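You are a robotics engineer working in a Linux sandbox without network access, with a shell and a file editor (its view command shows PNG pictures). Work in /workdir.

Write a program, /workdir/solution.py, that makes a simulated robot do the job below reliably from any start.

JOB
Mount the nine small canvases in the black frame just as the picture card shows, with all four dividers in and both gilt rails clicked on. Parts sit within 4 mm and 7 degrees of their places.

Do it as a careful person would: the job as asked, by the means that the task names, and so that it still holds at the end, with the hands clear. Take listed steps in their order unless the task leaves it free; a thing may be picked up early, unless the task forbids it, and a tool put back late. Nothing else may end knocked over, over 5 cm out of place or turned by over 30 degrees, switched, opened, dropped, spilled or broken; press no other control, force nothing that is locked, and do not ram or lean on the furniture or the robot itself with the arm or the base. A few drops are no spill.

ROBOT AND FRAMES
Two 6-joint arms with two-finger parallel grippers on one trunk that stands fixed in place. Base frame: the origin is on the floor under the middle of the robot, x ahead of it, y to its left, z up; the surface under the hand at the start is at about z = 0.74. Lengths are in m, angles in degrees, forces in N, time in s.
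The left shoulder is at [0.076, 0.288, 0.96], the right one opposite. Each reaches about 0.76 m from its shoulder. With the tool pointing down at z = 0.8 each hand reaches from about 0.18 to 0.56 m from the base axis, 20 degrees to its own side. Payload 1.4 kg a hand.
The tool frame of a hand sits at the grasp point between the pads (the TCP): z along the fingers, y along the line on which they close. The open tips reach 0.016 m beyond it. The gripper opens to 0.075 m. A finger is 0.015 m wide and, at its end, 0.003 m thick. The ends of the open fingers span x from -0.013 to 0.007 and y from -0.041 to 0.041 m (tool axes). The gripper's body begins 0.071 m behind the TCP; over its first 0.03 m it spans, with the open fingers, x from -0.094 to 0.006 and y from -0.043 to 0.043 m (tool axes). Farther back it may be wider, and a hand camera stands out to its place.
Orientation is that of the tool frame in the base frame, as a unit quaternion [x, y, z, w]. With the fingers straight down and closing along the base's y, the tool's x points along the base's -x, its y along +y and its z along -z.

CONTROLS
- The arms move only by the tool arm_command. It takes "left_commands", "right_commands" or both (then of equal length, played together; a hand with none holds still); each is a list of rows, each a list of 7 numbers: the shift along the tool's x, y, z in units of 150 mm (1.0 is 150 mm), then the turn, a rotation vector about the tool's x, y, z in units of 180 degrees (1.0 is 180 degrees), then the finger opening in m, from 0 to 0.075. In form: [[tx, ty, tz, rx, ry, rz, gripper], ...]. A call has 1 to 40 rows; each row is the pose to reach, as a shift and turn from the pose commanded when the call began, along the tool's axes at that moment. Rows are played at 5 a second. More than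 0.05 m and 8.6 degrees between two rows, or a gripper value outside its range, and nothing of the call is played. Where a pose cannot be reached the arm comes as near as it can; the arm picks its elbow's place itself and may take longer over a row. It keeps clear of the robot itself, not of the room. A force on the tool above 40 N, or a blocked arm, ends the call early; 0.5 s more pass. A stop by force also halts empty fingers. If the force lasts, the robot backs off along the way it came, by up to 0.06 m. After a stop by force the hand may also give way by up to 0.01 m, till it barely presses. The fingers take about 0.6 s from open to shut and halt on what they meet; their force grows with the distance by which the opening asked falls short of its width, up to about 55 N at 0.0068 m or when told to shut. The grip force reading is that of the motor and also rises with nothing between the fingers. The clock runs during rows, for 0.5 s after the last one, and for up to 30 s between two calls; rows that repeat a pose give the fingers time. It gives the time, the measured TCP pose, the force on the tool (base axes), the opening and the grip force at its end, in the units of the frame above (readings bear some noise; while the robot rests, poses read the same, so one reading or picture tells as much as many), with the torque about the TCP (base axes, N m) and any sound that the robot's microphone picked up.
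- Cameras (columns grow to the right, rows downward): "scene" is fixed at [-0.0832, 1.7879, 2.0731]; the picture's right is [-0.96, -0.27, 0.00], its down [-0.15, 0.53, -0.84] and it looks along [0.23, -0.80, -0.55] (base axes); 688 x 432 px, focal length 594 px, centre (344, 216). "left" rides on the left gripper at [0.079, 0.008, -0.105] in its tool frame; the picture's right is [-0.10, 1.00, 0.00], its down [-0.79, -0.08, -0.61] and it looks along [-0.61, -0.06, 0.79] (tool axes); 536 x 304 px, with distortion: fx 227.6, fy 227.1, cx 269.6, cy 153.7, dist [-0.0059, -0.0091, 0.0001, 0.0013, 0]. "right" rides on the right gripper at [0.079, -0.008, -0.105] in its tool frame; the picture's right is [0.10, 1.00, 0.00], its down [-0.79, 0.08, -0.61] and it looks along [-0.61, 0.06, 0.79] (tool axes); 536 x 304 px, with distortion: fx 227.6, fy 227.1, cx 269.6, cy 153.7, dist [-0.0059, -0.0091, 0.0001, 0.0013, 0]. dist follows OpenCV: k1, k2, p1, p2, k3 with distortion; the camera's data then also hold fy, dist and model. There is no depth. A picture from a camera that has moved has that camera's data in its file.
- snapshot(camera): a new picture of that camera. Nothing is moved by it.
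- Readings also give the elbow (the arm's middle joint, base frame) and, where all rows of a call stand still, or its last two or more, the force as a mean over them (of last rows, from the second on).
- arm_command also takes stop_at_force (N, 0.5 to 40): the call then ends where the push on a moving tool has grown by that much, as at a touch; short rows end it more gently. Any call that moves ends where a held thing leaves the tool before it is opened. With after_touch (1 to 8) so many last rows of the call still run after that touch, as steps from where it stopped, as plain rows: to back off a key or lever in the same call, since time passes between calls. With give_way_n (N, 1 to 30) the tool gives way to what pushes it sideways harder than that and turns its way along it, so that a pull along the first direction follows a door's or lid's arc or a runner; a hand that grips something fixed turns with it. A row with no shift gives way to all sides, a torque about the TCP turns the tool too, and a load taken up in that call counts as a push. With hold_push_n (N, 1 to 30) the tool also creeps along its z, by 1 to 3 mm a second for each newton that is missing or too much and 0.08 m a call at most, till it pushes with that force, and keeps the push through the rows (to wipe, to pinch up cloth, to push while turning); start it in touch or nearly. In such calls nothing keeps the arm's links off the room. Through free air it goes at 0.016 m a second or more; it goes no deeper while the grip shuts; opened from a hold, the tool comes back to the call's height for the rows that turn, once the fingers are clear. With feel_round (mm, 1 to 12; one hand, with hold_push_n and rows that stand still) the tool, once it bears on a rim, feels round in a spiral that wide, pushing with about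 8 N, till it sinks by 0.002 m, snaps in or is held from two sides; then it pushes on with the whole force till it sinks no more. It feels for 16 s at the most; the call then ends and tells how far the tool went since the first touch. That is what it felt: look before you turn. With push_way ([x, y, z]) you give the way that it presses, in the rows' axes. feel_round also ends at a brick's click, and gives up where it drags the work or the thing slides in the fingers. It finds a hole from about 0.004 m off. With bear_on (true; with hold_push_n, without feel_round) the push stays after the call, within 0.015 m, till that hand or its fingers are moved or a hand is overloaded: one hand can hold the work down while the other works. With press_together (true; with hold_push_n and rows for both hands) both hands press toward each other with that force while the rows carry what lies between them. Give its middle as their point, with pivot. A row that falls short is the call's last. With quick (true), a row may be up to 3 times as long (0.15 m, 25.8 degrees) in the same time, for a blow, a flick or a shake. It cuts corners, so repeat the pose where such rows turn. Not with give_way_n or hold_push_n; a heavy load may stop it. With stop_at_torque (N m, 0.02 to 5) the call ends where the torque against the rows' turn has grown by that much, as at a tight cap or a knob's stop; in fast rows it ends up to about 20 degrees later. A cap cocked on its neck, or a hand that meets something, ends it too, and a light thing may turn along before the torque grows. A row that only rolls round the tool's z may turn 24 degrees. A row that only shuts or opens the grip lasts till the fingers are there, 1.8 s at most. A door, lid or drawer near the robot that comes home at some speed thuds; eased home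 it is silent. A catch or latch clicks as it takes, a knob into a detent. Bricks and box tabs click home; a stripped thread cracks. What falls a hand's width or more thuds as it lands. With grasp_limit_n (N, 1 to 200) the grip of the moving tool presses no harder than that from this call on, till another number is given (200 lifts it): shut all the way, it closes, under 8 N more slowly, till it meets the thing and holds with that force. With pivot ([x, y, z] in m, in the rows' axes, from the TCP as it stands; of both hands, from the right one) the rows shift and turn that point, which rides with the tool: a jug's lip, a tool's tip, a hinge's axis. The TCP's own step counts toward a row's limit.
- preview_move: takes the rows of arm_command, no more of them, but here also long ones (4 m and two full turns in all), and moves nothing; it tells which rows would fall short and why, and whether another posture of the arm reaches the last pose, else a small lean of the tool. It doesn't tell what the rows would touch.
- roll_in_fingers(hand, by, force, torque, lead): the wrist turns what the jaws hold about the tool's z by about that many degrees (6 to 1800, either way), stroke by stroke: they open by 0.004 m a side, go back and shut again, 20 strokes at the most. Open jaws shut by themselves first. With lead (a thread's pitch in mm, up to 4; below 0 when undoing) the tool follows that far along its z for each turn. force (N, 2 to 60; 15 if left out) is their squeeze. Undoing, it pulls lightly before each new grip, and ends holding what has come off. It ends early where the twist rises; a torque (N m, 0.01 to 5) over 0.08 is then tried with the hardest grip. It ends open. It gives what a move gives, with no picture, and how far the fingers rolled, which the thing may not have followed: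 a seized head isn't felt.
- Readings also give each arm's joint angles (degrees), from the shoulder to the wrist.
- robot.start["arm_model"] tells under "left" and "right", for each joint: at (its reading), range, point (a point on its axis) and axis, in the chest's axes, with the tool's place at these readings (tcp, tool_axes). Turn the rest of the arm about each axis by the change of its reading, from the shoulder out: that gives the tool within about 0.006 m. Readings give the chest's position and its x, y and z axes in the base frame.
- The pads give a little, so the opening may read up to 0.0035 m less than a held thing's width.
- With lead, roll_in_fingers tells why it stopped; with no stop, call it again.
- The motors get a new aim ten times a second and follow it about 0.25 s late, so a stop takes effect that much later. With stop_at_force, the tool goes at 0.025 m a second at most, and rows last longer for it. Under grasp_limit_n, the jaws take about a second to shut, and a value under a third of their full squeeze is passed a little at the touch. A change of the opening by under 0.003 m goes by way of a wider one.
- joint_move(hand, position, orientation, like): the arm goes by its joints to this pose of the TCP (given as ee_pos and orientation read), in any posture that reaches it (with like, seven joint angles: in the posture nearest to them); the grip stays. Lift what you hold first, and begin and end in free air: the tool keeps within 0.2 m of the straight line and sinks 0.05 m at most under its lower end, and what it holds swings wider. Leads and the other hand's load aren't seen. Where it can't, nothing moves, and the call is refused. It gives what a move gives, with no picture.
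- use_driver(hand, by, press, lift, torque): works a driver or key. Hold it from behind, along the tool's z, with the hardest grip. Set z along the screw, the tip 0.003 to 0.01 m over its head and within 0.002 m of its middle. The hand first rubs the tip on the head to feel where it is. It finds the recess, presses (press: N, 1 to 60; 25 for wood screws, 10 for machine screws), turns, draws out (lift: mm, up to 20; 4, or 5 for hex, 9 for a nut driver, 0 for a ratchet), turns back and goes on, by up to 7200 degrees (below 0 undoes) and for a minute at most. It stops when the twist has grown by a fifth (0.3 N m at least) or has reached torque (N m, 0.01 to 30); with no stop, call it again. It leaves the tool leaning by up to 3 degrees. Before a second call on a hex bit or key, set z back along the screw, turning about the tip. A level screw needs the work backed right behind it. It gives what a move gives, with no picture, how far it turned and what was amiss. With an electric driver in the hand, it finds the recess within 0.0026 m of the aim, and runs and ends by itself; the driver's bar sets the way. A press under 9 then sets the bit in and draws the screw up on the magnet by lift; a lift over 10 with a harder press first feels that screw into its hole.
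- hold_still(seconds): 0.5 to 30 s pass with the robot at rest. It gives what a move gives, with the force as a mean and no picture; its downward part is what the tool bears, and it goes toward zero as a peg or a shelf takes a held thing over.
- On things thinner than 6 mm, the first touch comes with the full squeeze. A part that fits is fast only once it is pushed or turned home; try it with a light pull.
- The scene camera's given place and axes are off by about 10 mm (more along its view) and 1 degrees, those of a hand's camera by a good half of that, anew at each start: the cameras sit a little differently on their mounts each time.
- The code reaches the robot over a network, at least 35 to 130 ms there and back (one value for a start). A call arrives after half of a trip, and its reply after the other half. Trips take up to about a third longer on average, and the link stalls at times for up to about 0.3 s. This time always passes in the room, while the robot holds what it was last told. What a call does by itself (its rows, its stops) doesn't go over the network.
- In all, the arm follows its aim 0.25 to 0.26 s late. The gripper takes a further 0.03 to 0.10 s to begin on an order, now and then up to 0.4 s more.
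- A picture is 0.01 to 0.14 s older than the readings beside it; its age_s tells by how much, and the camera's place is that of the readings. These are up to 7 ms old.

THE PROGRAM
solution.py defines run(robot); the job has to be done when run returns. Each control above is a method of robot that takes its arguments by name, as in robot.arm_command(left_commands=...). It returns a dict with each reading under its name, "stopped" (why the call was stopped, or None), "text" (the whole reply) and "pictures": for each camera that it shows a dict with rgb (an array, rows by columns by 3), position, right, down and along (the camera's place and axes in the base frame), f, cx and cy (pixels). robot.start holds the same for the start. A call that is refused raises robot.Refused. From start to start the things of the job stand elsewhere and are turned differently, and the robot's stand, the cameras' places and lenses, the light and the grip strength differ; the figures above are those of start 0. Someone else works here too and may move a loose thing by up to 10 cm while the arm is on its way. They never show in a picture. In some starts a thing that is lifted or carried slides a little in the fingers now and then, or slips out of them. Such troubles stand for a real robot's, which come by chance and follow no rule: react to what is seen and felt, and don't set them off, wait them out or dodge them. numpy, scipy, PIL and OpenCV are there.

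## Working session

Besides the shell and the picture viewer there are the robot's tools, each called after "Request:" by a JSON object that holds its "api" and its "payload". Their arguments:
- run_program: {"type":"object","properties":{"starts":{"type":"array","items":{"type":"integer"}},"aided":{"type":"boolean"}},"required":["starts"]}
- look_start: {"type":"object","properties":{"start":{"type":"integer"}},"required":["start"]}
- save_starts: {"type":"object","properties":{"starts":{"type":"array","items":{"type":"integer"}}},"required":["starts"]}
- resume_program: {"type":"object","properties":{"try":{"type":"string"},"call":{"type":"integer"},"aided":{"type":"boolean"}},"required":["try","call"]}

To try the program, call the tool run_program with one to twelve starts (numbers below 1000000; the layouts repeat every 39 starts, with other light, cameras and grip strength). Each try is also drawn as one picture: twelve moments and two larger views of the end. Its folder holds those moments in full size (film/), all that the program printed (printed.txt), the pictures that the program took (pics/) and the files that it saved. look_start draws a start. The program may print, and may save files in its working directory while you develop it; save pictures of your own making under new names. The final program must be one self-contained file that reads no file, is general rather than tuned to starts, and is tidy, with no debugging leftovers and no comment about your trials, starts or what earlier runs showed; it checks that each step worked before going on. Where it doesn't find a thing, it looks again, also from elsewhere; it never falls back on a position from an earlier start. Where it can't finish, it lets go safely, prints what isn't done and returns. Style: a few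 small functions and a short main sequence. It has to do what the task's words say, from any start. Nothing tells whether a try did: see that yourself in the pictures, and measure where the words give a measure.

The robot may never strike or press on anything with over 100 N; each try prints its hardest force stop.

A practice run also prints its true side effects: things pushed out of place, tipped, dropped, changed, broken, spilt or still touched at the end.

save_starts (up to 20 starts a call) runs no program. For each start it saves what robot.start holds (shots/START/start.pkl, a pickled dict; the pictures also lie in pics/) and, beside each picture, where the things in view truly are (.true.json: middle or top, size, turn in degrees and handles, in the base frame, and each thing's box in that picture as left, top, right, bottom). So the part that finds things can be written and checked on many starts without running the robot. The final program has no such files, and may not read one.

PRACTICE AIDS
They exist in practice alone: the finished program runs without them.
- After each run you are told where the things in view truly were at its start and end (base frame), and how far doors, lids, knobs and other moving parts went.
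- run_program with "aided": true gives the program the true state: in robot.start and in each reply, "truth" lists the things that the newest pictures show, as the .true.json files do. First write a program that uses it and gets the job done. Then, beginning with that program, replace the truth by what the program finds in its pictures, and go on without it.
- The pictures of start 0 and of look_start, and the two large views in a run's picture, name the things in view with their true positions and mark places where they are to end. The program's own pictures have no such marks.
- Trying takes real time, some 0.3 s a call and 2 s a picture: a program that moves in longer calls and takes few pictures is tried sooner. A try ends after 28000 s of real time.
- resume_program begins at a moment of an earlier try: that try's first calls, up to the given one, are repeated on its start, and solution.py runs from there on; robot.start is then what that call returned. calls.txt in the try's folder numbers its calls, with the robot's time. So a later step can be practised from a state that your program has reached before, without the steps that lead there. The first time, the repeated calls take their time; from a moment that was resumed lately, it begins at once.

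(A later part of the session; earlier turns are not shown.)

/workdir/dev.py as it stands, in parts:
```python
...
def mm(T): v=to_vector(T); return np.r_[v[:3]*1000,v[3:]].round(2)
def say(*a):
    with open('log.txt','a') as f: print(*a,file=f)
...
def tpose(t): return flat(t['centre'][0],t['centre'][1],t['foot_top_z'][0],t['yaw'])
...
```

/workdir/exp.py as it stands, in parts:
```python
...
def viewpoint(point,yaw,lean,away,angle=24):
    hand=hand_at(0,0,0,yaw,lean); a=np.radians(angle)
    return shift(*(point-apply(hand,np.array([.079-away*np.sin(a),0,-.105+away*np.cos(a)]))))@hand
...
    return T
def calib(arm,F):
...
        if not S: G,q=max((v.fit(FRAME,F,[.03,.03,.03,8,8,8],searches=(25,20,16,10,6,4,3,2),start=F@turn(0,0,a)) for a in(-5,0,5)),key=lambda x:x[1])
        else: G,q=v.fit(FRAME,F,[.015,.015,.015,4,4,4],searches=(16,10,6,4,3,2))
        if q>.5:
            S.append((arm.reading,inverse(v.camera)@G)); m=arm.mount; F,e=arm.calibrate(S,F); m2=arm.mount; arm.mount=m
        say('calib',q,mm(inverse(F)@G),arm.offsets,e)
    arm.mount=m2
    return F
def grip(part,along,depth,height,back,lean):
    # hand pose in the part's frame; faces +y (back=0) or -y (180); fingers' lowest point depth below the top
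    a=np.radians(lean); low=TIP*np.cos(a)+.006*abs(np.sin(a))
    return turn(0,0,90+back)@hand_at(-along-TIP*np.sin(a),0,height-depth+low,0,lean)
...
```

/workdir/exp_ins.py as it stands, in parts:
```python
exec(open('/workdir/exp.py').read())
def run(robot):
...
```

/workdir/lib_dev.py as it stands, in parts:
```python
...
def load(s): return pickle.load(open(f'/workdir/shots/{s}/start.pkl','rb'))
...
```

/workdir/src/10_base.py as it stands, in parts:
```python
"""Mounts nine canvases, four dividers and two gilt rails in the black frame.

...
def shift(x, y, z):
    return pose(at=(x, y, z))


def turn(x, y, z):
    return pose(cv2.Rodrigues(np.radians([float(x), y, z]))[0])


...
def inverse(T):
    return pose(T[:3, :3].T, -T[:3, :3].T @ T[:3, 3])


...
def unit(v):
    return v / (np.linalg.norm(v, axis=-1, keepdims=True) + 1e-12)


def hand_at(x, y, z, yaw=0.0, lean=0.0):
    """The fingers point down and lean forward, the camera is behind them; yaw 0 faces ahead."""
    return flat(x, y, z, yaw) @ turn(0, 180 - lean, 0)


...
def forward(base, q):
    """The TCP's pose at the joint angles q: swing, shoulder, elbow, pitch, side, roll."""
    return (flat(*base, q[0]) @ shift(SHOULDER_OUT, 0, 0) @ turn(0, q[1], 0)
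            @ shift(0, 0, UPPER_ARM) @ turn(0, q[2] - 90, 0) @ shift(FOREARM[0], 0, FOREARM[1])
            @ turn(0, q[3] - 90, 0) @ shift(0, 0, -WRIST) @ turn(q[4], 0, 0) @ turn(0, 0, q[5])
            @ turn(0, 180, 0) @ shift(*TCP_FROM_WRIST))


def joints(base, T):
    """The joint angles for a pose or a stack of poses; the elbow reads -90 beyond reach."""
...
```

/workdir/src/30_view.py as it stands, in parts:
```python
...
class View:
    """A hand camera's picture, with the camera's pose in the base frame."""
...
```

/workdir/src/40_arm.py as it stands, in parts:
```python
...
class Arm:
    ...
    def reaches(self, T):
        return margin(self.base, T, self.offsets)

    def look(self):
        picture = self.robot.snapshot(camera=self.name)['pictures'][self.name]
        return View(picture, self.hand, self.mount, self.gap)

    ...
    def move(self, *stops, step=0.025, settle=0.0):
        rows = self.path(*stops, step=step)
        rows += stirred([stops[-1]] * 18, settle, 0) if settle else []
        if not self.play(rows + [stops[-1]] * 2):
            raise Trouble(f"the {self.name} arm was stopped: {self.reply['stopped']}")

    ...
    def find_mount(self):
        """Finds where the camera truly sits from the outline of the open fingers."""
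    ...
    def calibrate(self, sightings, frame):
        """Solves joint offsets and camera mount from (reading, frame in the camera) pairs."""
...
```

```bash
cd /workdir && for d in $(ls -d runs/* | tail -2); do grep -v calib $d/log.txt | sed -E 's/frame \[[^]]*\] //; s/ +/ /g; s/ F \[.*//' > /tmp/l; head -17 /tmp/l; grep -E 'RES' /tmp/l | tail -n +4; grep TEXT /tmp/l | tail -3; grep down /tmp/l | tail -5; echo; done
```

```text
== short divider lean 0
pre 0.8476440668591413 [ 2.92 -6.76 -5.03 0.93 -0.66 -0.14]
at 0.5199683751038077 [ 2.46 0.17 -1.54 0.3 -0.17 -0.35]
lifted 0.8157642622212562 [ 0.36 0.1 -0.05 -0.01 0.06 -1.17] 0.0126 ([0.441, 0.223, 0.79], [0.784, 0.795])
high q 0.90 0.81 inhand [ 0.21 0.32 -0.1 0.15 0.01 -1.02] ERR [-0.5 1.2 40.46 0.06 -0.25 -0.72]
hover q 0.84 0.78 inhand [ 0.57 0.11 -0.06 0.02 -0.03 -1.24] ERR [ 0.99 -1.07 13.36 -0.15 -0.17 -0.25]
RES V1 [1.23 0.28 0.24] z 4.7 3.2 [0.753, 0.766]
down q 0.81 0.77 inhand [ 0.16 0.39 -0. 0. 0.04 -0.86] ERR [ 1.46 1.74 4.05 0.42 -1.3 0.77]
hover q 0.83 0.82 inhand [ 0.26 0.46 0. 0.03 0.05 -0.93] ERR [ 0.99 -2.59 10.91 -0.5 -0.01 0.37]
RES V2 [1.23 0.28 0.24] z 5.5 3.7 [0.755, 0.766]
down q 0.83 0.76 inhand [ 0.13 0.27 -0.02 0.03 0.04 -0.81] ERR [ 0.42 1.13 4.78 0.68 -1.01 0.85]
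hover q 0.83 0.79 inhand [ 0.13 0.34 -0.03 0.06 0. -0.79] ERR [ 0.97 -2.56 10.7 -0.45 -0.07 -0.1 ]
RES V3 [1.23 0.28 0.24] z 7.0 -5.5 [0.746, 0.756]
down q 0.80 0.83 inhand [ 0.15 1.32 -0.09 0.14 -0.01 -0.79] ERR [-0.09 1.83 -5.2 0.53 -0.51 0.14]
hover q 0.83 0.84 inhand [ 0.28 0.2 -0.06 0.06 0.04 -0.93] ERR [-0.59 -1.18 12.64 -0.3 0.02 0. ]
 TEXT ['the left tool went since the first touch: [0.0003, -0.0002, -0.0029]'] ['stopped', 'text', 'the left tool went since the first touch', 'truth', 'pictures']
RES feel [1.23 0.28 0.24] z 2.1 0.8 [0.746, 0.766]
RES feel [1.23 0.28 0.24] z 2.1 0.8 [0.746, 0.766]
RES V1 [ 1.57 1.31 -0.24] z 0.8 -0.0 [0.746, 0.766]
RES V2 [ 1.57 1.31 -0.24] z -0.2 -0.9 [0.746, 0.767]
RES V3 [ 1.57 1.31 -0.24] z -0.2 -1.1 [0.746, 0.767]
RES feel [ 1.57 1.31 -0.24] z 0.8 -2.0 [0.746, 0.767]
RES V1 [ 0.67 -0.11 -0.03] z -1.0 -1.6 [0.746, 0.767]
RES V2 [ 0.67 -0.11 -0.03] z -0.4 -1.2 [0.746, 0.767]
RES V3 [ 0.67 -0.11 -0.03] z -0.5 -1.0 [0.746, 0.767]
RES feel [ 0.67 -0.11 -0.03] z -0.1 -2.2 [0.746, 0.767]
RES V1 [0.29 0.1 0.36] z -0.5 -1.5 [0.746, 0.767]
RES V2 [0.29 0.1 0.36] z -0.8 -2.1 [0.746, 0.767]
RES V3 [0.29 0.1 0.36] z -1.4 -1.9 [0.746, 0.767]
RES feel [0.29 0.1 0.36] z -0.9 -2.1 [0.746, 0.767]
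RES V1 [0.53 0.09 0.11] z -1.6 -2.5 [0.746, 0.767]
RES V2 [0.53 0.09 0.11] z -0.9 -2.0 [0.746, 0.767]
RES V3 [0.53 0.09 0.11] z -1.5 -2.1 [0.746, 0.767]
RES feel [0.53 0.09 0.11] z -1.2 -2.9 [0.746, 0.767]
RES V1 [ 0.23 1.05 -0.05] z -2.1 -3.4 [0.746, 0.767]
RES V2 [ 0.23 1.05 -0.05] z -2.2 -3.1 [0.746, 0.767]
RES V3 [ 0.23 1.05 -0.05] z -2.2 -3.0 [0.746, 0.767]
RES feel [ 0.23 1.05 -0.05] z -1.6 -3.8 [0.746, 0.767]
 TEXT ['the left tool went since the first touch: [-0.0003, -0.0002, -0.0006]'] ['stopped', 'text', 'the left tool went since the first touch', 'truth', 'pictures']
 TEXT ['the left tool went since the first touch: [-0.0004, 0.0, -0.0006]'] ['stopped', 'text', 'the left tool went since the first touch', 'truth', 'pictures']
 TEXT ['the left tool went since the first touch: [-0.0004, -0.0001, -0.0008]'] ['stopped', 'text', 'the left tool went since the first touch', 'truth', 'pictures']
down q 0.83 0.63 inhand [ 0.56 0.36 0.04 -0.04 -0.01 -0.81] ERR [-5.62 -5.47 -1.68 -0.9 0.41 0.49]
down q 0.82 0.72 inhand [ 0.46 -0.66 0.13 -0.17 -0.01 -0.93] ERR [-4.48 -7.92 -2.09 -1.59 0.18 0.48]
down q 0.82 0.75 inhand [ 0.58 -0.62 0.14 -0.18 -0.01 -0.88] ERR [-4.74 -7.87 -2.08 -1.57 0. 0.23]
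down q 0.82 0.79 inhand [ 0.62 -0.5 0.09 -0.12 -0. -0.89] ERR [-5.66 -8.46 -1.99 -1.3 0.46 0.61]
down q 0.80 0.53 inhand [ 0.64 -0. 0.03 -0.03 -0. -0.83] ERR [-3.81 -6.95 -2.88 -1.48 0.34 -0. ]

== short divider lean 0
pre 0.8968187242464317 [ 0.52 3.37 -4.32 0.99 -0.49 -0.42]
at 0.463046860950314 [ 1.95 -1.3 -4.36 -0.05 -0.45 -0.43]
lifted 0.8190713472335327 [ 1.08 0.83 0.02 -0.03 -0.09 -0.4 ] 0.0126 ([0.379, 0.131, 0.788], [0.782, 0.794])
high q 0.93 0.88 inhand [ 1.22 1.1 -0.12 0.2 -0.2 -0.41] ERR [ 0.27 2.97 42.47 0.32 0.04 -0.26]
hover q 0.90 0.72 inhand [ 0.84 0.89 0.06 -0.03 -0.09 -0.21] ERR [-0.26 -0.31 14.17 -0.08 0.38 0.04]
RES V1 [1.23 0.28 0.24] z 3.3 -4.7 [0.747, 0.758]
down q 0.86 0.84 inhand [ 0.91 0.02 0.05 -0.03 -0. -0.22] ERR [ 0.42 0.37 -5.09 0.34 -0.53 -0.07]
hover q 0.90 0.75 inhand [ 1.05 0.73 0.06 -0.07 -0.09 -0.3 ] ERR [-0.09 1.35 14.3 -0.09 -0.14 -0.1 ]
RES V2 [1.23 0.28 0.24] z 3.7 3.0 [0.756, 0.766]
down q 0.88 0.76 inhand [ 0.84 0.7 0.08 -0.1 0.02 -0.17] ERR [ 2.21 1.04 3.24 -0.08 -1.04 0.67]
hover q 0.92 0.68 inhand [ 0.5 0.85 0.08 -0.05 -0.02 0.1 ] ERR [-1.39 -0.58 13.81 0.01 0.08 0.54]
RES V3 [1.23 0.28 0.24] z 6.2 -5.5 [0.746, 0.759]
down q 0.88 0.84 inhand [ 0.7 -0.01 0.02 -0.01 0. -0.02] ERR [ 0.61 0.44 -5.26 0.72 -0.4 0.13]
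hover q 0.90 0.61 inhand [ 0.4 0.67 0.07 -0.07 0. 0.15] ERR [ 0.43 -0.63 13.95 0.2 0.12 0.07]
 TEXT ['the left tool went since the first touch: [-0.0003, 0.0004, -0.0016]'] ['stopped', 'text', 'the left tool went since the first touch', 'truth', 'pictures']
RES feel [1.23 0.28 0.24] z 3.1 -0.5 [0.746, 0.766]
RES feel [1.23 0.28 0.24] z 3.1 -0.5 [0.746, 0.766]
RES V1 [ 1.57 1.31 -0.24] z -0.2 -0.7 [0.746, 0.766]
RES V2 [ 1.57 1.31 -0.24] z -0.7 -1.0 [0.746, 0.766]
RES V3 [ 1.57 1.31 -0.24] z -1.0 -1.4 [0.746, 0.767]
RES feel [ 1.57 1.31 -0.24] z -0.5 -1.0 [0.746, 0.766]
RES V1 [ 0.67 -0.11 -0.03] z -0.4 -1.1 [0.746, 0.766]
RES V2 [ 0.67 -0.11 -0.03] z -0.1 -0.9 [0.746, 0.766]
RES V3 [ 0.67 -0.11 -0.03] z -1.0 -0.8 [0.746, 0.767]
RES feel [ 0.67 -0.11 -0.03] z -0.2 -1.8 [0.746, 0.767]
RES V1 [0.29 0.1 0.36] z -1.1 -1.5 [0.746, 0.767]
RES V2 [0.29 0.1 0.36] z -1.3 -1.9 [0.746, 0.766]
RES V3 [0.29 0.1 0.36] z -1.6 -1.8 [0.746, 0.767]
RES feel [0.29 0.1 0.36] z -1.0 -2.1 [0.746, 0.767]
RES V1 [0.53 0.09 0.11] z -1.2 -1.8 [0.746, 0.767]
RES V2 [0.53 0.09 0.11] z -1.4 -2.3 [0.746, 0.767]
RES V3 [0.53 0.09 0.11] z -1.6 -1.7 [0.746, 0.767]
RES feel [0.53 0.09 0.11] z -1.7 -2.2 [0.746, 0.767]
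RES V1 [ 0.23 1.05 -0.05] z -2.1 -2.8 [0.746, 0.767]
RES V2 [ 0.23 1.05 -0.05] z -2.0 -2.9 [0.746, 0.767]
RES V3 [ 0.23 1.05 -0.05] z -1.7 -2.3 [0.746, 0.767]
RES feel [ 0.23 1.05 -0.05] z -0.9 -3.1 [0.746, 0.767]
 TEXT ['the left tool went since the first touch: [-0.0004, 0.0001, -0.0003]'] ['stopped', 'text', 'the left tool went since the first touch', 'truth', 'pictures']
 TEXT ['the left tool went since the first touch: [-0.0006, 0.0001, -0.0003]'] ['stopped', 'text', 'the left tool went since the first touch', 'truth', 'pictures']
 TEXT ['the left tool went since the first touch: [-0.0008, -0.0003, 0.0005]'] ['stopped', 'text', 'the left tool went since the first touch', 'truth', 'pictures']
down q 0.86 0.68 inhand [ 0.33 0.02 0.04 -0.06 -0.01 0.77] ERR [-6.35 -7.07 -1.46 -0.69 0.71 0.47]
down q 0.86 0.64 inhand [ 0.39 0.03 0.04 -0.06 -0. 0.66] ERR [-5.04 -6.27 -1.77 -1.01 0.4 -0.1 ]
down q 0.86 0.60 inhand [ 0.45 0. 0.04 -0.05 -0. 0.63] ERR [-5.06 -6.01 -1.65 -0.87 0.23 0.15]
down q 0.87 0.66 inhand [ 0.43 0.11 0.05 -0.06 -0. 0.63] ERR [-7.96 -7.32 -1.72 -0.93 1. 0.05]
down q 0.85 0.64 inhand [ 0.58 -0.05 0.04 -0.05 -0.01 0.11] ERR [ -6.94 -10.35 -2.04 -1.31 0.87 0.57]
```

```bash
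cd /workdir && df -h . | tail -1 && cp solution.py exp_ins.py && cat >> dev.py <<'E'
_VIEWS=[]; TAG=['']
def _look(self):
    r=self.robot.snapshot(camera=self.name); p=r['pictures'][self.name]
    with open('views.pkl','ab') as f: pickle.dump(dict(n=len(_VIEWS),arm=self.name,p={k:v for k,v in p.items() if k!='rgb'},reading=self.reading,offsets=self.offsets,mount=self.mount,gap=self.gap,truth=r.get('truth'),tag=TAG[0],time=self.reply['time_s']),f)
    _VIEWS.append(1); v=View(p,self.hand,self.mount,self.gap); v.n=len(_VIEWS)-1; v.truth=r.get('truth'); return v
Arm.look=_look
def views(d,final=False):
    out=[]; fs=[f for f in sorted(glob.glob(d+'/pics/*.png'),key=lambda f:int(f.split('/')[-1].split('_')[0])) if '/000_' not in f]
    with open(d+'/views.pkl','rb') as f:
        while True:
            try: out.append(pickle.load(f))
            except EOFError: break
    last={m['arm']:m for m in out}
    for m,f in zip(out,fs):
        m['file']=f
        if final: m['offsets'],m['mount']=last[m['arm']]['offsets'],last[m['arm']]['mount']
    return out
def mkview(m):
    base=np.array([.06,.3 if m['arm']=='left' else -.3,.96])
    v=View(dict(m['p'],rgb=cv2.imread(m['file'])[...,::-1].copy()),forward(base,joints(base,m['reading'])+m['offsets']),m['mount'],m['gap']); v.n=m['n']; v.truth=m['truth']; return v
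def grid(ims,c):
    h=max(i.shape[0] for i in ims); w=max(i.shape[1] for i in ims); o=np.zeros(((len(ims)+c-1)//c*h,c*w,3),np.uint8)
    for k,i in enumerate(ims): o[k//c*h:k//c*h+i.shape[0],k%c*w:k%c*w+i.shape[1]]=i
    return o
E
python3 - <<'E'
s=open('/workdir/exp.py').read()
a=s.index('def calib('); b=s.index('def grip(')
s=s[:a]+'''def near(arm,T):
    for k in range(40):
        d=(T[:3,3]-arm.base)*[1,1,0]; r=np.linalg.norm(d)
        if arm.reaches(T)>=8 and r>.2: break
        T=shift(*(unit(d)*.01*np.sign(.33-r)))@T
    return T
def calib(arm,F):
    TAG[0]='mount'; arm.find_mount(); arm.opening=0; S=[]; c=F[:3,3]; d=c-arm.base; rad=np.degrees(np.arctan2(d[1],d[0])); TAG[0]='calib'
    for yaw,lean,away in ((0,0,.3),(-60,0,.25),(-25,22,.30),(0,28,.42),(0,10,.42),(0,22,.24),(60,0,.25),(0,0,.21)):
        arm.move(near(arm,viewpoint(c,rad+yaw,lean,away,28))); v=arm.look()
        if not S: G,q=max((v.fit(FRAME,F,[.03,.03,.03,8,8,8],searches=(25,20,16,10,6,4,3,2),start=F@turn(0,0,a)) for a in(-5,0,5)),key=lambda x:x[1])
        else: G,q=v.fit(FRAME,F,[.015,.015,.015,4,4,4],searches=(16,10,6,4,3,2))
        if q>.5:
            S.append((arm.reading,inverse(v.camera)@G)); m=arm.mount; F,e=arm.calibrate(S,F); m2=arm.mount; arm.mount=m
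        say('calib',q,mm(inverse(F)@G),arm.offsets,e)
    arm.mount=m2
    return F
'''+s[b:]
open('/workdir/exp.py','w').write(s)
E
cat > solution.py <<'E'
exec(open('/workdir/exp.py').read())
def run(robot):
    L,R=Arm(robot,'left',1),Arm(robot,'right',-1); tr=list(robot.start['truth'])
    for A,B in ((L,R),(R,L)):
        s=A.side; B.move(hand_at(.2,-.52*s,.98,-55*s))
        TAG[0]='first'; A.move(hand_at(.32,.06*s,.98,-15*s,-3)); tr=A.look().truth+tr
        F=calib(A,tpose([t for t in tr if 'frame' in t['name']][0])); TAG[0]='survey'
        for x,y,z,yaw,lean in ((.25,.05,.97,-20,-10),(.42,.08,.95,-15,10),(.45,.27,.95,0,12),(.42,.47,.95,10,10),(.26,.45,.97,10,-10),(.26,.25,.97,0,-10)):
            A.move(hand_at(x,y*s,z,yaw*s,lean)); tr=A.look().truth+tr
        TAG[0]='card'
        for lean,z in ((30,.93),(42,.9)):
            A.move(near(A,hand_at(F[0,3]-.02,F[1,3]+.08*s,z,-10*s,lean))); A.look()
        TAG[0]='close'; seen=[]
        for t in tr:
            if not any(o['name']==t['name'] and np.linalg.norm(np.subtract(o['centre'],t['centre']))<.02 for o in seen): seen.append(t)
        for t in sorted(seen,key=lambda t:t['centre'][1]):
            c=np.array(t['centre'],float); d=c-A.base
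            if s==1 and (t['name'] in('short divider','long divider','gilt rail')):
                A.opening=.05; A.move(near(A,viewpoint(c,(t['yaw']+180)%180-90,0,.22,30))); A.look()
            if s==-1 and 'canvas' in t['name']:
                A.move(near(A,viewpoint(c,np.degrees(np.arctan2(d[1],d[0])),np.clip((np.hypot(*d[:2])-.45)*120,0,28),.2,20))); A.look()
        A.move(shift(0,0,.05)@A.goal)
E
```

```text
/dev/vda        252G  2.2G   79G   3% /
```

Request:
{"api": "run_program", "payload": {"starts": [3,8,30,17,6,20], "aided": true}}

```text
start 3: the program crashed; ended at 29 s after 20 calls; force stops 0; side effects: none; picture: runs/014_start3/film.png
truly, at the start (base frame, m): floater frame middle [0.538, -0.135, 0.751], turned -90.0 degrees; short divider middle [0.518, 0.161, 0.757], turned -96.0 degrees; long divider middle [0.513, 0.117, 0.757], turned -96.0 degrees; short divider middle [0.509, 0.073, 0.757], turned -96.0 degrees; long divider middle [0.505, 0.029, 0.757], turned -96.0 degrees; moon canvas middle [0.542, -0.386, 0.751], turned 94.0 degrees; cloud canvas middle [0.448, -0.37, 0.751], turned -33.0 degrees; bird canvas middle [0.395, -0.524, 0.751], turned 69.0 degrees; mountain canvas middle [0.718, -0.571, 0.751], turned -134.0 degrees; sun canvas middle [0.503, -0.494, 0.751], turned -105.0 degrees; barn canvas middle [0.56, -0.309, 0.751], turned 125.0 degrees; lake canvas middle [0.602, -0.47, 0.751], turned -1.0 degrees; tree canvas middle [0.752, -0.354, 0.751], turned -67.0 degrees; field canvas middle [0.795, -0.458, 0.751], turned -36.0 degrees; gilt rail middle [0.476, 0.223, 0.747], turned -96.0 degrees; gilt rail middle [0.509, 0.341, 0.747], turned -104.0 degrees
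truly, at the end (base frame, m): floater frame middle [0.538, -0.135, 0.751], turned -90.0 degrees; short divider middle [0.518, 0.161, 0.757], turned -96.0 degrees; long divider middle [0.513, 0.117, 0.757], turned -96.0 degrees; short divider middle [0.509, 0.073, 0.757], turned -96.0 degrees; long divider middle [0.505, 0.029, 0.757], turned -96.0 degrees; moon canvas middle [0.542, -0.386, 0.751], turned 94.0 degrees; cloud canvas middle [0.448, -0.37, 0.751], turned -33.0 degrees; bird canvas middle [0.395, -0.524, 0.751], turned 69.0 degrees; mountain canvas middle [0.718, -0.571, 0.751], turned -134.0 degrees; sun canvas middle [0.503, -0.494, 0.751], turned -105.0 degrees; barn canvas middle [0.56, -0.309, 0.751], turned 125.0 degrees; lake canvas middle [0.602, -0.47, 0.751], turned -1.0 degrees; tree canvas middle [0.752, -0.354, 0.751], turned -67.0 degrees; field canvas middle [0.795, -0.458, 0.751], turned -36.0 degrees; gilt rail middle [0.476, 0.223, 0.747], turned -96.0 degrees; gilt rail middle [0.509, 0.341, 0.747], turned -104.0 degrees
Traceback (most recent call last):
  File "solution.py", line 9, in run
    A.move(hand_at(x,y*s,z,yaw*s,lean)); tr=A.look().truth+tr
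    ~~~~~~^^^^^^^^^^^^^^^^^^^^^^^^^^^^^
  File "/workdir/src/40_arm.py", line 92, in move
    if not self.play(rows + [stops[-1]] * 2):
           ~~~~~~~~~^^^^^^^^^^^^^^^^^^^^^^^^
  File "/workdir/src/40_arm.py", line 56, in play
    raise Trouble(f'the {self.name} arm does not reach there')
<run_path>.Trouble: the left arm does not reach there

start 8: the program crashed; ended at 143 s after 103 calls; force stops 0; side effects: none; picture: runs/014_start8/film.png
truly, at the start (base frame, m): floater frame middle [0.392, 0.069, 0.751], turned -86.0 degrees; short divider middle [0.438, 0.366, 0.757], turned -90.0 degrees; long divider middle [0.438, 0.322, 0.757], turned -90.0 degrees; short divider middle [0.438, 0.278, 0.757], turned -90.0 degrees; long divider middle [0.438, 0.234, 0.757], turned -90.0 degrees; moon canvas middle [0.607, -0.253, 0.751], turned -135.0 degrees; cloud canvas middle [0.402, -0.229, 0.751], turned 14.0 degrees; bird canvas middle [0.371, -0.114, 0.751], turned -70.0 degrees; mountain canvas middle [0.51, -0.27, 0.751], turned -12.0 degrees; sun canvas middle [0.364, -0.312, 0.751], turned 113.0 degrees; barn canvas middle [0.271, -0.162, 0.751], turned -56.0 degrees; lake canvas middle [0.596, -0.099, 0.751], turned 161.0 degrees; tree canvas middle [0.453, -0.103, 0.751], turned -179.0 degrees; field canvas middle [0.551, -0.37, 0.751], turned -114.0 degrees; gilt rail middle [0.426, 0.434, 0.747], turned -90.0 degrees; gilt rail middle [0.434, 0.516, 0.747], turned -114.0 degrees
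truly, at the end (base frame, m): floater frame middle [0.392, 0.069, 0.751], turned -86.0 degrees; short divider middle [0.438, 0.366, 0.757], turned -90.0 degrees; long divider middle [0.438, 0.322, 0.757], turned -90.0 degrees; short divider middle [0.438, 0.278, 0.757], turned -90.0 degrees; long divider middle [0.438, 0.234, 0.757], turned -90.0 degrees; moon canvas middle [0.607, -0.253, 0.751], turned -135.0 degrees; cloud canvas middle [0.402, -0.229, 0.751], turned 14.0 degrees; bird canvas middle [0.371, -0.114, 0.751], turned -70.0 degrees; mountain canvas middle [0.51, -0.27, 0.751], turned -12.0 degrees; sun canvas middle [0.364, -0.312, 0.751], turned 113.0 degrees; barn canvas middle [0.271, -0.162, 0.751], turned -56.0 degrees; lake canvas middle [0.596, -0.099, 0.751], turned 161.0 degrees; tree canvas middle [0.453, -0.103, 0.751], turned -179.0 degrees; field canvas middle [0.551, -0.37, 0.751], turned -114.0 degrees; gilt rail middle [0.426, 0.434, 0.747], turned -90.0 degrees; gilt rail middle [0.434, 0.516, 0.747], turned -114.0 degrees
Traceback (most recent call last):
  File "solution.py", line 22, in run
    A.move(shift(0,0,.05)@A.goal)
    ~~~~~~^^^^^^^^^^^^^^^^^^^^^^^
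  File "/workdir/src/40_arm.py", line 92, in move
    if not self.play(rows + [stops[-1]] * 2):
           ~~~~~~~~~^^^^^^^^^^^^^^^^^^^^^^^^
  File "/workdir/src/40_arm.py", line 56, in play
    raise Trouble(f'the {self.name} arm does not reach there')
<run_path>.Trouble: the right arm does not reach there

start 30: the program crashed; ended at 63 s after 48 calls; force stops 0; side effects: none; picture: runs/014_start30/film.png
truly, at the start (base frame, m): floater frame middle [0.584, -0.089, 0.751], turned 2.0 degrees; short divider middle [0.535, 0.212, 0.757], turned -90.0 degrees; long divider middle [0.535, 0.168, 0.757], turned -90.0 degrees; short divider middle [0.535, 0.124, 0.757], turned -90.0 degrees; long divider middle [0.535, 0.08, 0.757], turned -90.0 degrees; moon canvas middle [0.678, -0.276, 0.751], turned 152.0 degrees; cloud canvas middle [0.461, -0.463, 0.751], turned 172.0 degrees; bird canvas middle [0.377, -0.171, 0.751], turned 170.0 degrees; mountain canvas middle [0.65, -0.531, 0.751], turned 172.0 degrees; sun canvas middle [0.432, -0.282, 0.751], turned 92.0 degrees; barn canvas middle [0.56, -0.301, 0.751], turned 137.0 degrees; lake canvas middle [0.555, -0.399, 0.751], turned 11.0 degrees; tree canvas middle [0.663, -0.362, 0.751], turned -5.0 degrees; field canvas middle [0.425, -0.357, 0.751], turned -103.0 degrees; gilt rail middle [0.578, 0.265, 0.747], turned -86.0 degrees; gilt rail middle [0.61, 0.37, 0.747], turned 77.0 degrees
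truly, at the end (base frame, m): floater frame middle [0.584, -0.089, 0.751], turned 2.0 degrees; short divider middle [0.535, 0.212, 0.757], turned -90.0 degrees; long divider middle [0.535, 0.168, 0.757], turned -90.0 degrees; short divider middle [0.535, 0.124, 0.757], turned -90.0 degrees; long divider middle [0.535, 0.08, 0.757], turned -90.0 degrees; moon canvas middle [0.678, -0.276, 0.751], turned 152.0 degrees; cloud canvas middle [0.461, -0.463, 0.751], turned 172.0 degrees; mountain canvas middle [0.65, -0.531, 0.751], turned 172.0 degrees; sun canvas middle [0.432, -0.282, 0.751], turned 92.0 degrees; barn canvas middle [0.56, -0.301, 0.751], turned 137.0 degrees; lake canvas middle [0.555, -0.399, 0.751], turned 11.0 degrees; tree canvas middle [0.663, -0.362, 0.751], turned -5.0 degrees; field canvas middle [0.425, -0.357, 0.751], turned -103.0 degrees; gilt rail middle [0.578, 0.265, 0.747], turned -86.0 degrees; gilt rail middle [0.61, 0.37, 0.747], turned 77.0 degrees; divider rest middle [0.535, 0.146, 0.746], turned -90.0 degrees
Traceback (most recent call last):
  File "solution.py", line 22, in run
    A.move(shift(0,0,.05)@A.goal)
    ~~~~~~^^^^^^^^^^^^^^^^^^^^^^^
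  File "/workdir/src/40_arm.py", line 92, in move
    if not self.play(rows + [stops[-1]] * 2):
           ~~~~~~~~~^^^^^^^^^^^^^^^^^^^^^^^^
  File "/workdir/src/40_arm.py", line 56, in play
    raise Trouble(f'the {self.name} arm does not reach there')
<run_path>.Trouble: the left arm does not reach there

start 17: the program crashed; ended at 27 s after 20 calls; force stops 0; side effects: none; picture: runs/014_start17/film.png
truly, at the start (base frame, m): floater frame middle [0.438, -0.085, 0.751], turned -90.0 degrees; short divider middle [0.356, 0.217, 0.757], turned -94.0 degrees; long divider middle [0.353, 0.173, 0.757], turned -94.0 degrees; short divider middle [0.35, 0.129, 0.757], turned -94.0 degrees; long divider middle [0.346, 0.085, 0.757], turned -94.0 degrees; moon canvas middle [0.659, -0.441, 0.751], turned -75.0 degrees; cloud canvas middle [0.62, -0.302, 0.751], turned 137.0 degrees; bird canvas middle [0.314, -0.455, 0.751], turned -24.0 degrees; mountain canvas middle [0.42, -0.369, 0.751], turned -65.0 degrees; sun canvas middle [0.332, -0.26, 0.751], turned -81.0 degrees; barn canvas middle [0.576, -0.416, 0.751], turned 136.0 degrees; lake canvas middle [0.421, -0.458, 0.751], turned 125.0 degrees; tree canvas middle [0.467, -0.267, 0.751], turned 73.0 degrees; field canvas middle [0.282, -0.342, 0.751], turned -122.0 degrees; gilt rail middle [0.445, 0.291, 0.747], turned -89.0 degrees; gilt rail middle [0.405, 0.391, 0.747], turned 105.0 degrees
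truly, at the end (base frame, m): floater frame middle [0.438, -0.085, 0.751], turned -90.0 degrees; short divider middle [0.356, 0.217, 0.757], turned -94.0 degrees; long divider middle [0.353, 0.173, 0.757], turned -94.0 degrees; short divider middle [0.35, 0.129, 0.757], turned -94.0 degrees; long divider middle [0.346, 0.085, 0.757], turned -94.0 degrees; moon canvas middle [0.659, -0.441, 0.751], turned -75.0 degrees; cloud canvas middle [0.62, -0.302, 0.751], turned 137.0 degrees; bird canvas middle [0.314, -0.455, 0.751], turned -24.0 degrees; mountain canvas middle [0.42, -0.369, 0.751], turned -65.0 degrees; sun canvas middle [0.332, -0.26, 0.751], turned -81.0 degrees; barn canvas middle [0.576, -0.416, 0.751], turned 136.0 degrees; lake canvas middle [0.421, -0.458, 0.751], turned 125.0 degrees; tree canvas middle [0.467, -0.267, 0.751], turned 73.0 degrees; field canvas middle [0.282, -0.342, 0.751], turned -122.0 degrees; gilt rail middle [0.445, 0.291, 0.747], turned -89.0 degrees; gilt rail middle [0.405, 0.391, 0.747], turned 105.0 degrees
Traceback (most recent call last):
  File "solution.py", line 9, in run
    A.move(hand_at(x,y*s,z,yaw*s,lean)); tr=A.look().truth+tr
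    ~~~~~~^^^^^^^^^^^^^^^^^^^^^^^^^^^^^
  File "/workdir/src/40_arm.py", line 92, in move
    if not self.play(rows + [stops[-1]] * 2):
           ~~~~~~~~~^^^^^^^^^^^^^^^^^^^^^^^^
  File "/workdir/src/40_arm.py", line 56, in play
    raise Trouble(f'the {self.name} arm does not reach there')
<run_path>.Trouble: the left arm does not reach there

start 6: the program crashed; ended at 29 s after 20 calls; force stops 0; side effects: none; picture: runs/014_start6/film.png
truly, at the start (base frame, m): floater frame middle [0.476, -0.047, 0.751], turned 171.0 degrees; short divider middle [0.37, 0.342, 0.757], turned -89.0 degrees; long divider middle [0.371, 0.298, 0.757], turned -89.0 degrees; short divider middle [0.372, 0.254, 0.757], turned -89.0 degrees; long divider middle [0.373, 0.21, 0.757], turned -89.0 degrees; moon canvas middle [0.278, -0.015, 0.751], turned -92.0 degrees; cloud canvas middle [0.426, -0.383, 0.751], turned -83.0 degrees; bird canvas middle [0.5, -0.392, 0.751], turned -87.0 degrees; mountain canvas middle [0.579, -0.267, 0.751], turned -136.0 degrees; sun canvas middle [0.325, -0.398, 0.751], turned 172.0 degrees; barn canvas middle [0.374, -0.287, 0.751], turned 141.0 degrees; lake canvas middle [0.59, -0.383, 0.751], turned -82.0 degrees; tree canvas middle [0.29, -0.301, 0.751], turned 172.0 degrees; field canvas middle [0.271, -0.176, 0.751], turned -139.0 degrees; gilt rail middle [0.441, 0.137, 0.747], turned 97.0 degrees; gilt rail middle [0.615, 0.444, 0.747], turned -39.0 degrees
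truly, at the end (base frame, m): floater frame middle [0.476, -0.047, 0.751], turned 171.0 degrees; short divider middle [0.37, 0.342, 0.757], turned -89.0 degrees; long divider middle [0.371, 0.298, 0.757], turned -89.0 degrees; short divider middle [0.372, 0.254, 0.757], turned -89.0 degrees; long divider middle [0.373, 0.21, 0.757], turned -89.0 degrees; moon canvas middle [0.278, -0.015, 0.751], turned -92.0 degrees; cloud canvas middle [0.426, -0.383, 0.751], turned -83.0 degrees; bird canvas middle [0.5, -0.392, 0.751], turned -87.0 degrees; mountain canvas middle [0.579, -0.267, 0.751], turned -136.0 degrees; sun canvas middle [0.325, -0.398, 0.751], turned 172.0 degrees; barn canvas middle [0.374, -0.287, 0.751], turned 141.0 degrees; lake canvas middle [0.59, -0.383, 0.751], turned -82.0 degrees; tree canvas middle [0.29, -0.301, 0.751], turned 172.0 degrees; field canvas middle [0.271, -0.176, 0.751], turned -139.0 degrees; gilt rail middle [0.441, 0.137, 0.747], turned 97.0 degrees; gilt rail middle [0.615, 0.444, 0.747], turned -39.0 degrees
Traceback (most recent call last):
  File "solution.py", line 9, in run
    A.move(hand_at(x,y*s,z,yaw*s,lean)); tr=A.look().truth+tr
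    ~~~~~~^^^^^^^^^^^^^^^^^^^^^^^^^^^^^
  File "/workdir/src/40_arm.py", line 92, in move
    if not self.play(rows + [stops[-1]] * 2):
           ~~~~~~~~~^^^^^^^^^^^^^^^^^^^^^^^^
  File "/workdir/src/40_arm.py", line 56, in play
    raise Trouble(f'the {self.name} arm does not reach there')
<run_path>.Trouble: the left arm does not reach there

start 20: the program crashed; ended at 0 s after 1 calls; force stops 0; side effects: none; picture: runs/014_start20/film.png
truly, at the start (base frame, m): floater frame middle [0.477, -0.03, 0.751], turned -92.0 degrees; short divider middle [0.462, 0.265, 0.757], turned -91.0 degrees; long divider middle [0.461, 0.221, 0.757], turned -91.0 degrees; short divider middle [0.46, 0.177, 0.757], turned -91.0 degrees; long divider middle [0.459, 0.133, 0.757], turned -91.0 degrees; moon canvas middle [0.315, -0.406, 0.751], turned -174.0 degrees; cloud canvas middle [0.629, -0.511, 0.751], turned 71.0 degrees; bird canvas middle [0.359, -0.482, 0.751], turned 102.0 degrees; mountain canvas middle [0.749, -0.341, 0.751], turned -86.0 degrees; sun canvas middle [0.448, -0.323, 0.751], turned -26.0 degrees; barn canvas middle [0.341, -0.231, 0.751], turned 174.0 degrees; lake canvas middle [0.534, -0.298, 0.751], turned 122.0 degrees; tree canvas middle [0.419, -0.206, 0.751], turned -30.0 degrees; field canvas middle [0.336, -0.321, 0.751], turned -5.0 degrees; gilt rail middle [0.381, 0.346, 0.747], turned -91.0 degrees; gilt rail middle [0.556, 0.46, 0.747], turned 79.0 degrees
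truly, at the end (base frame, m): floater frame middle [0.477, -0.03, 0.751], turned -92.0 degrees; short divider middle [0.462, 0.265, 0.757], turned -91.0 degrees; long divider middle [0.461, 0.221, 0.757], turned -91.0 degrees; short divider middle [0.46, 0.177, 0.757], turned -91.0 degrees; long divider middle [0.459, 0.133, 0.757], turned -91.0 degrees; moon canvas middle [0.315, -0.406, 0.751], turned -174.0 degrees; cloud canvas middle [0.629, -0.511, 0.751], turned 71.0 degrees; bird canvas middle [0.359, -0.482, 0.751], turned 102.0 degrees; mountain canvas middle [0.749, -0.341, 0.751], turned -86.0 degrees; sun canvas middle [0.448, -0.323, 0.751], turned -26.0 degrees; barn canvas middle [0.341, -0.231, 0.751], turned 174.0 degrees; lake canvas middle [0.534, -0.298, 0.751], turned 122.0 degrees; tree canvas middle [0.419, -0.206, 0.751], turned -30.0 degrees; field canvas middle [0.336, -0.321, 0.751], turned -5.0 degrees; gilt rail middle [0.381, 0.346, 0.747], turned -91.0 degrees; gilt rail middle [0.556, 0.46, 0.747], turned 79.0 degrees
Traceback (most recent call last):
  File "solution.py", line 5, in run
    s=A.side; B.move(hand_at(.2,-.52*s,.98,-55*s))
              ~~~~~~^^^^^^^^^^^^^^^^^^^^^^^^^^^^^^
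  File "/workdir/src/40_arm.py", line 92, in move
    if not self.play(rows + [stops[-1]] * 2):
           ~~~~~~~~~^^^^^^^^^^^^^^^^^^^^^^^^
  File "/workdir/src/40_arm.py", line 62, in play
    self.note(self.robot.arm_command(**{self.name + '_commands': rows}, **options))
              ~~~~~~~~~~~~~~~~~~~~~~^^^^^^^^^^^^^^^^^^^^^^^^^^^^^^^^^^^^^^^^^^^^^^
Refused: 0.0751 is not a number from 0 to 0.075
```

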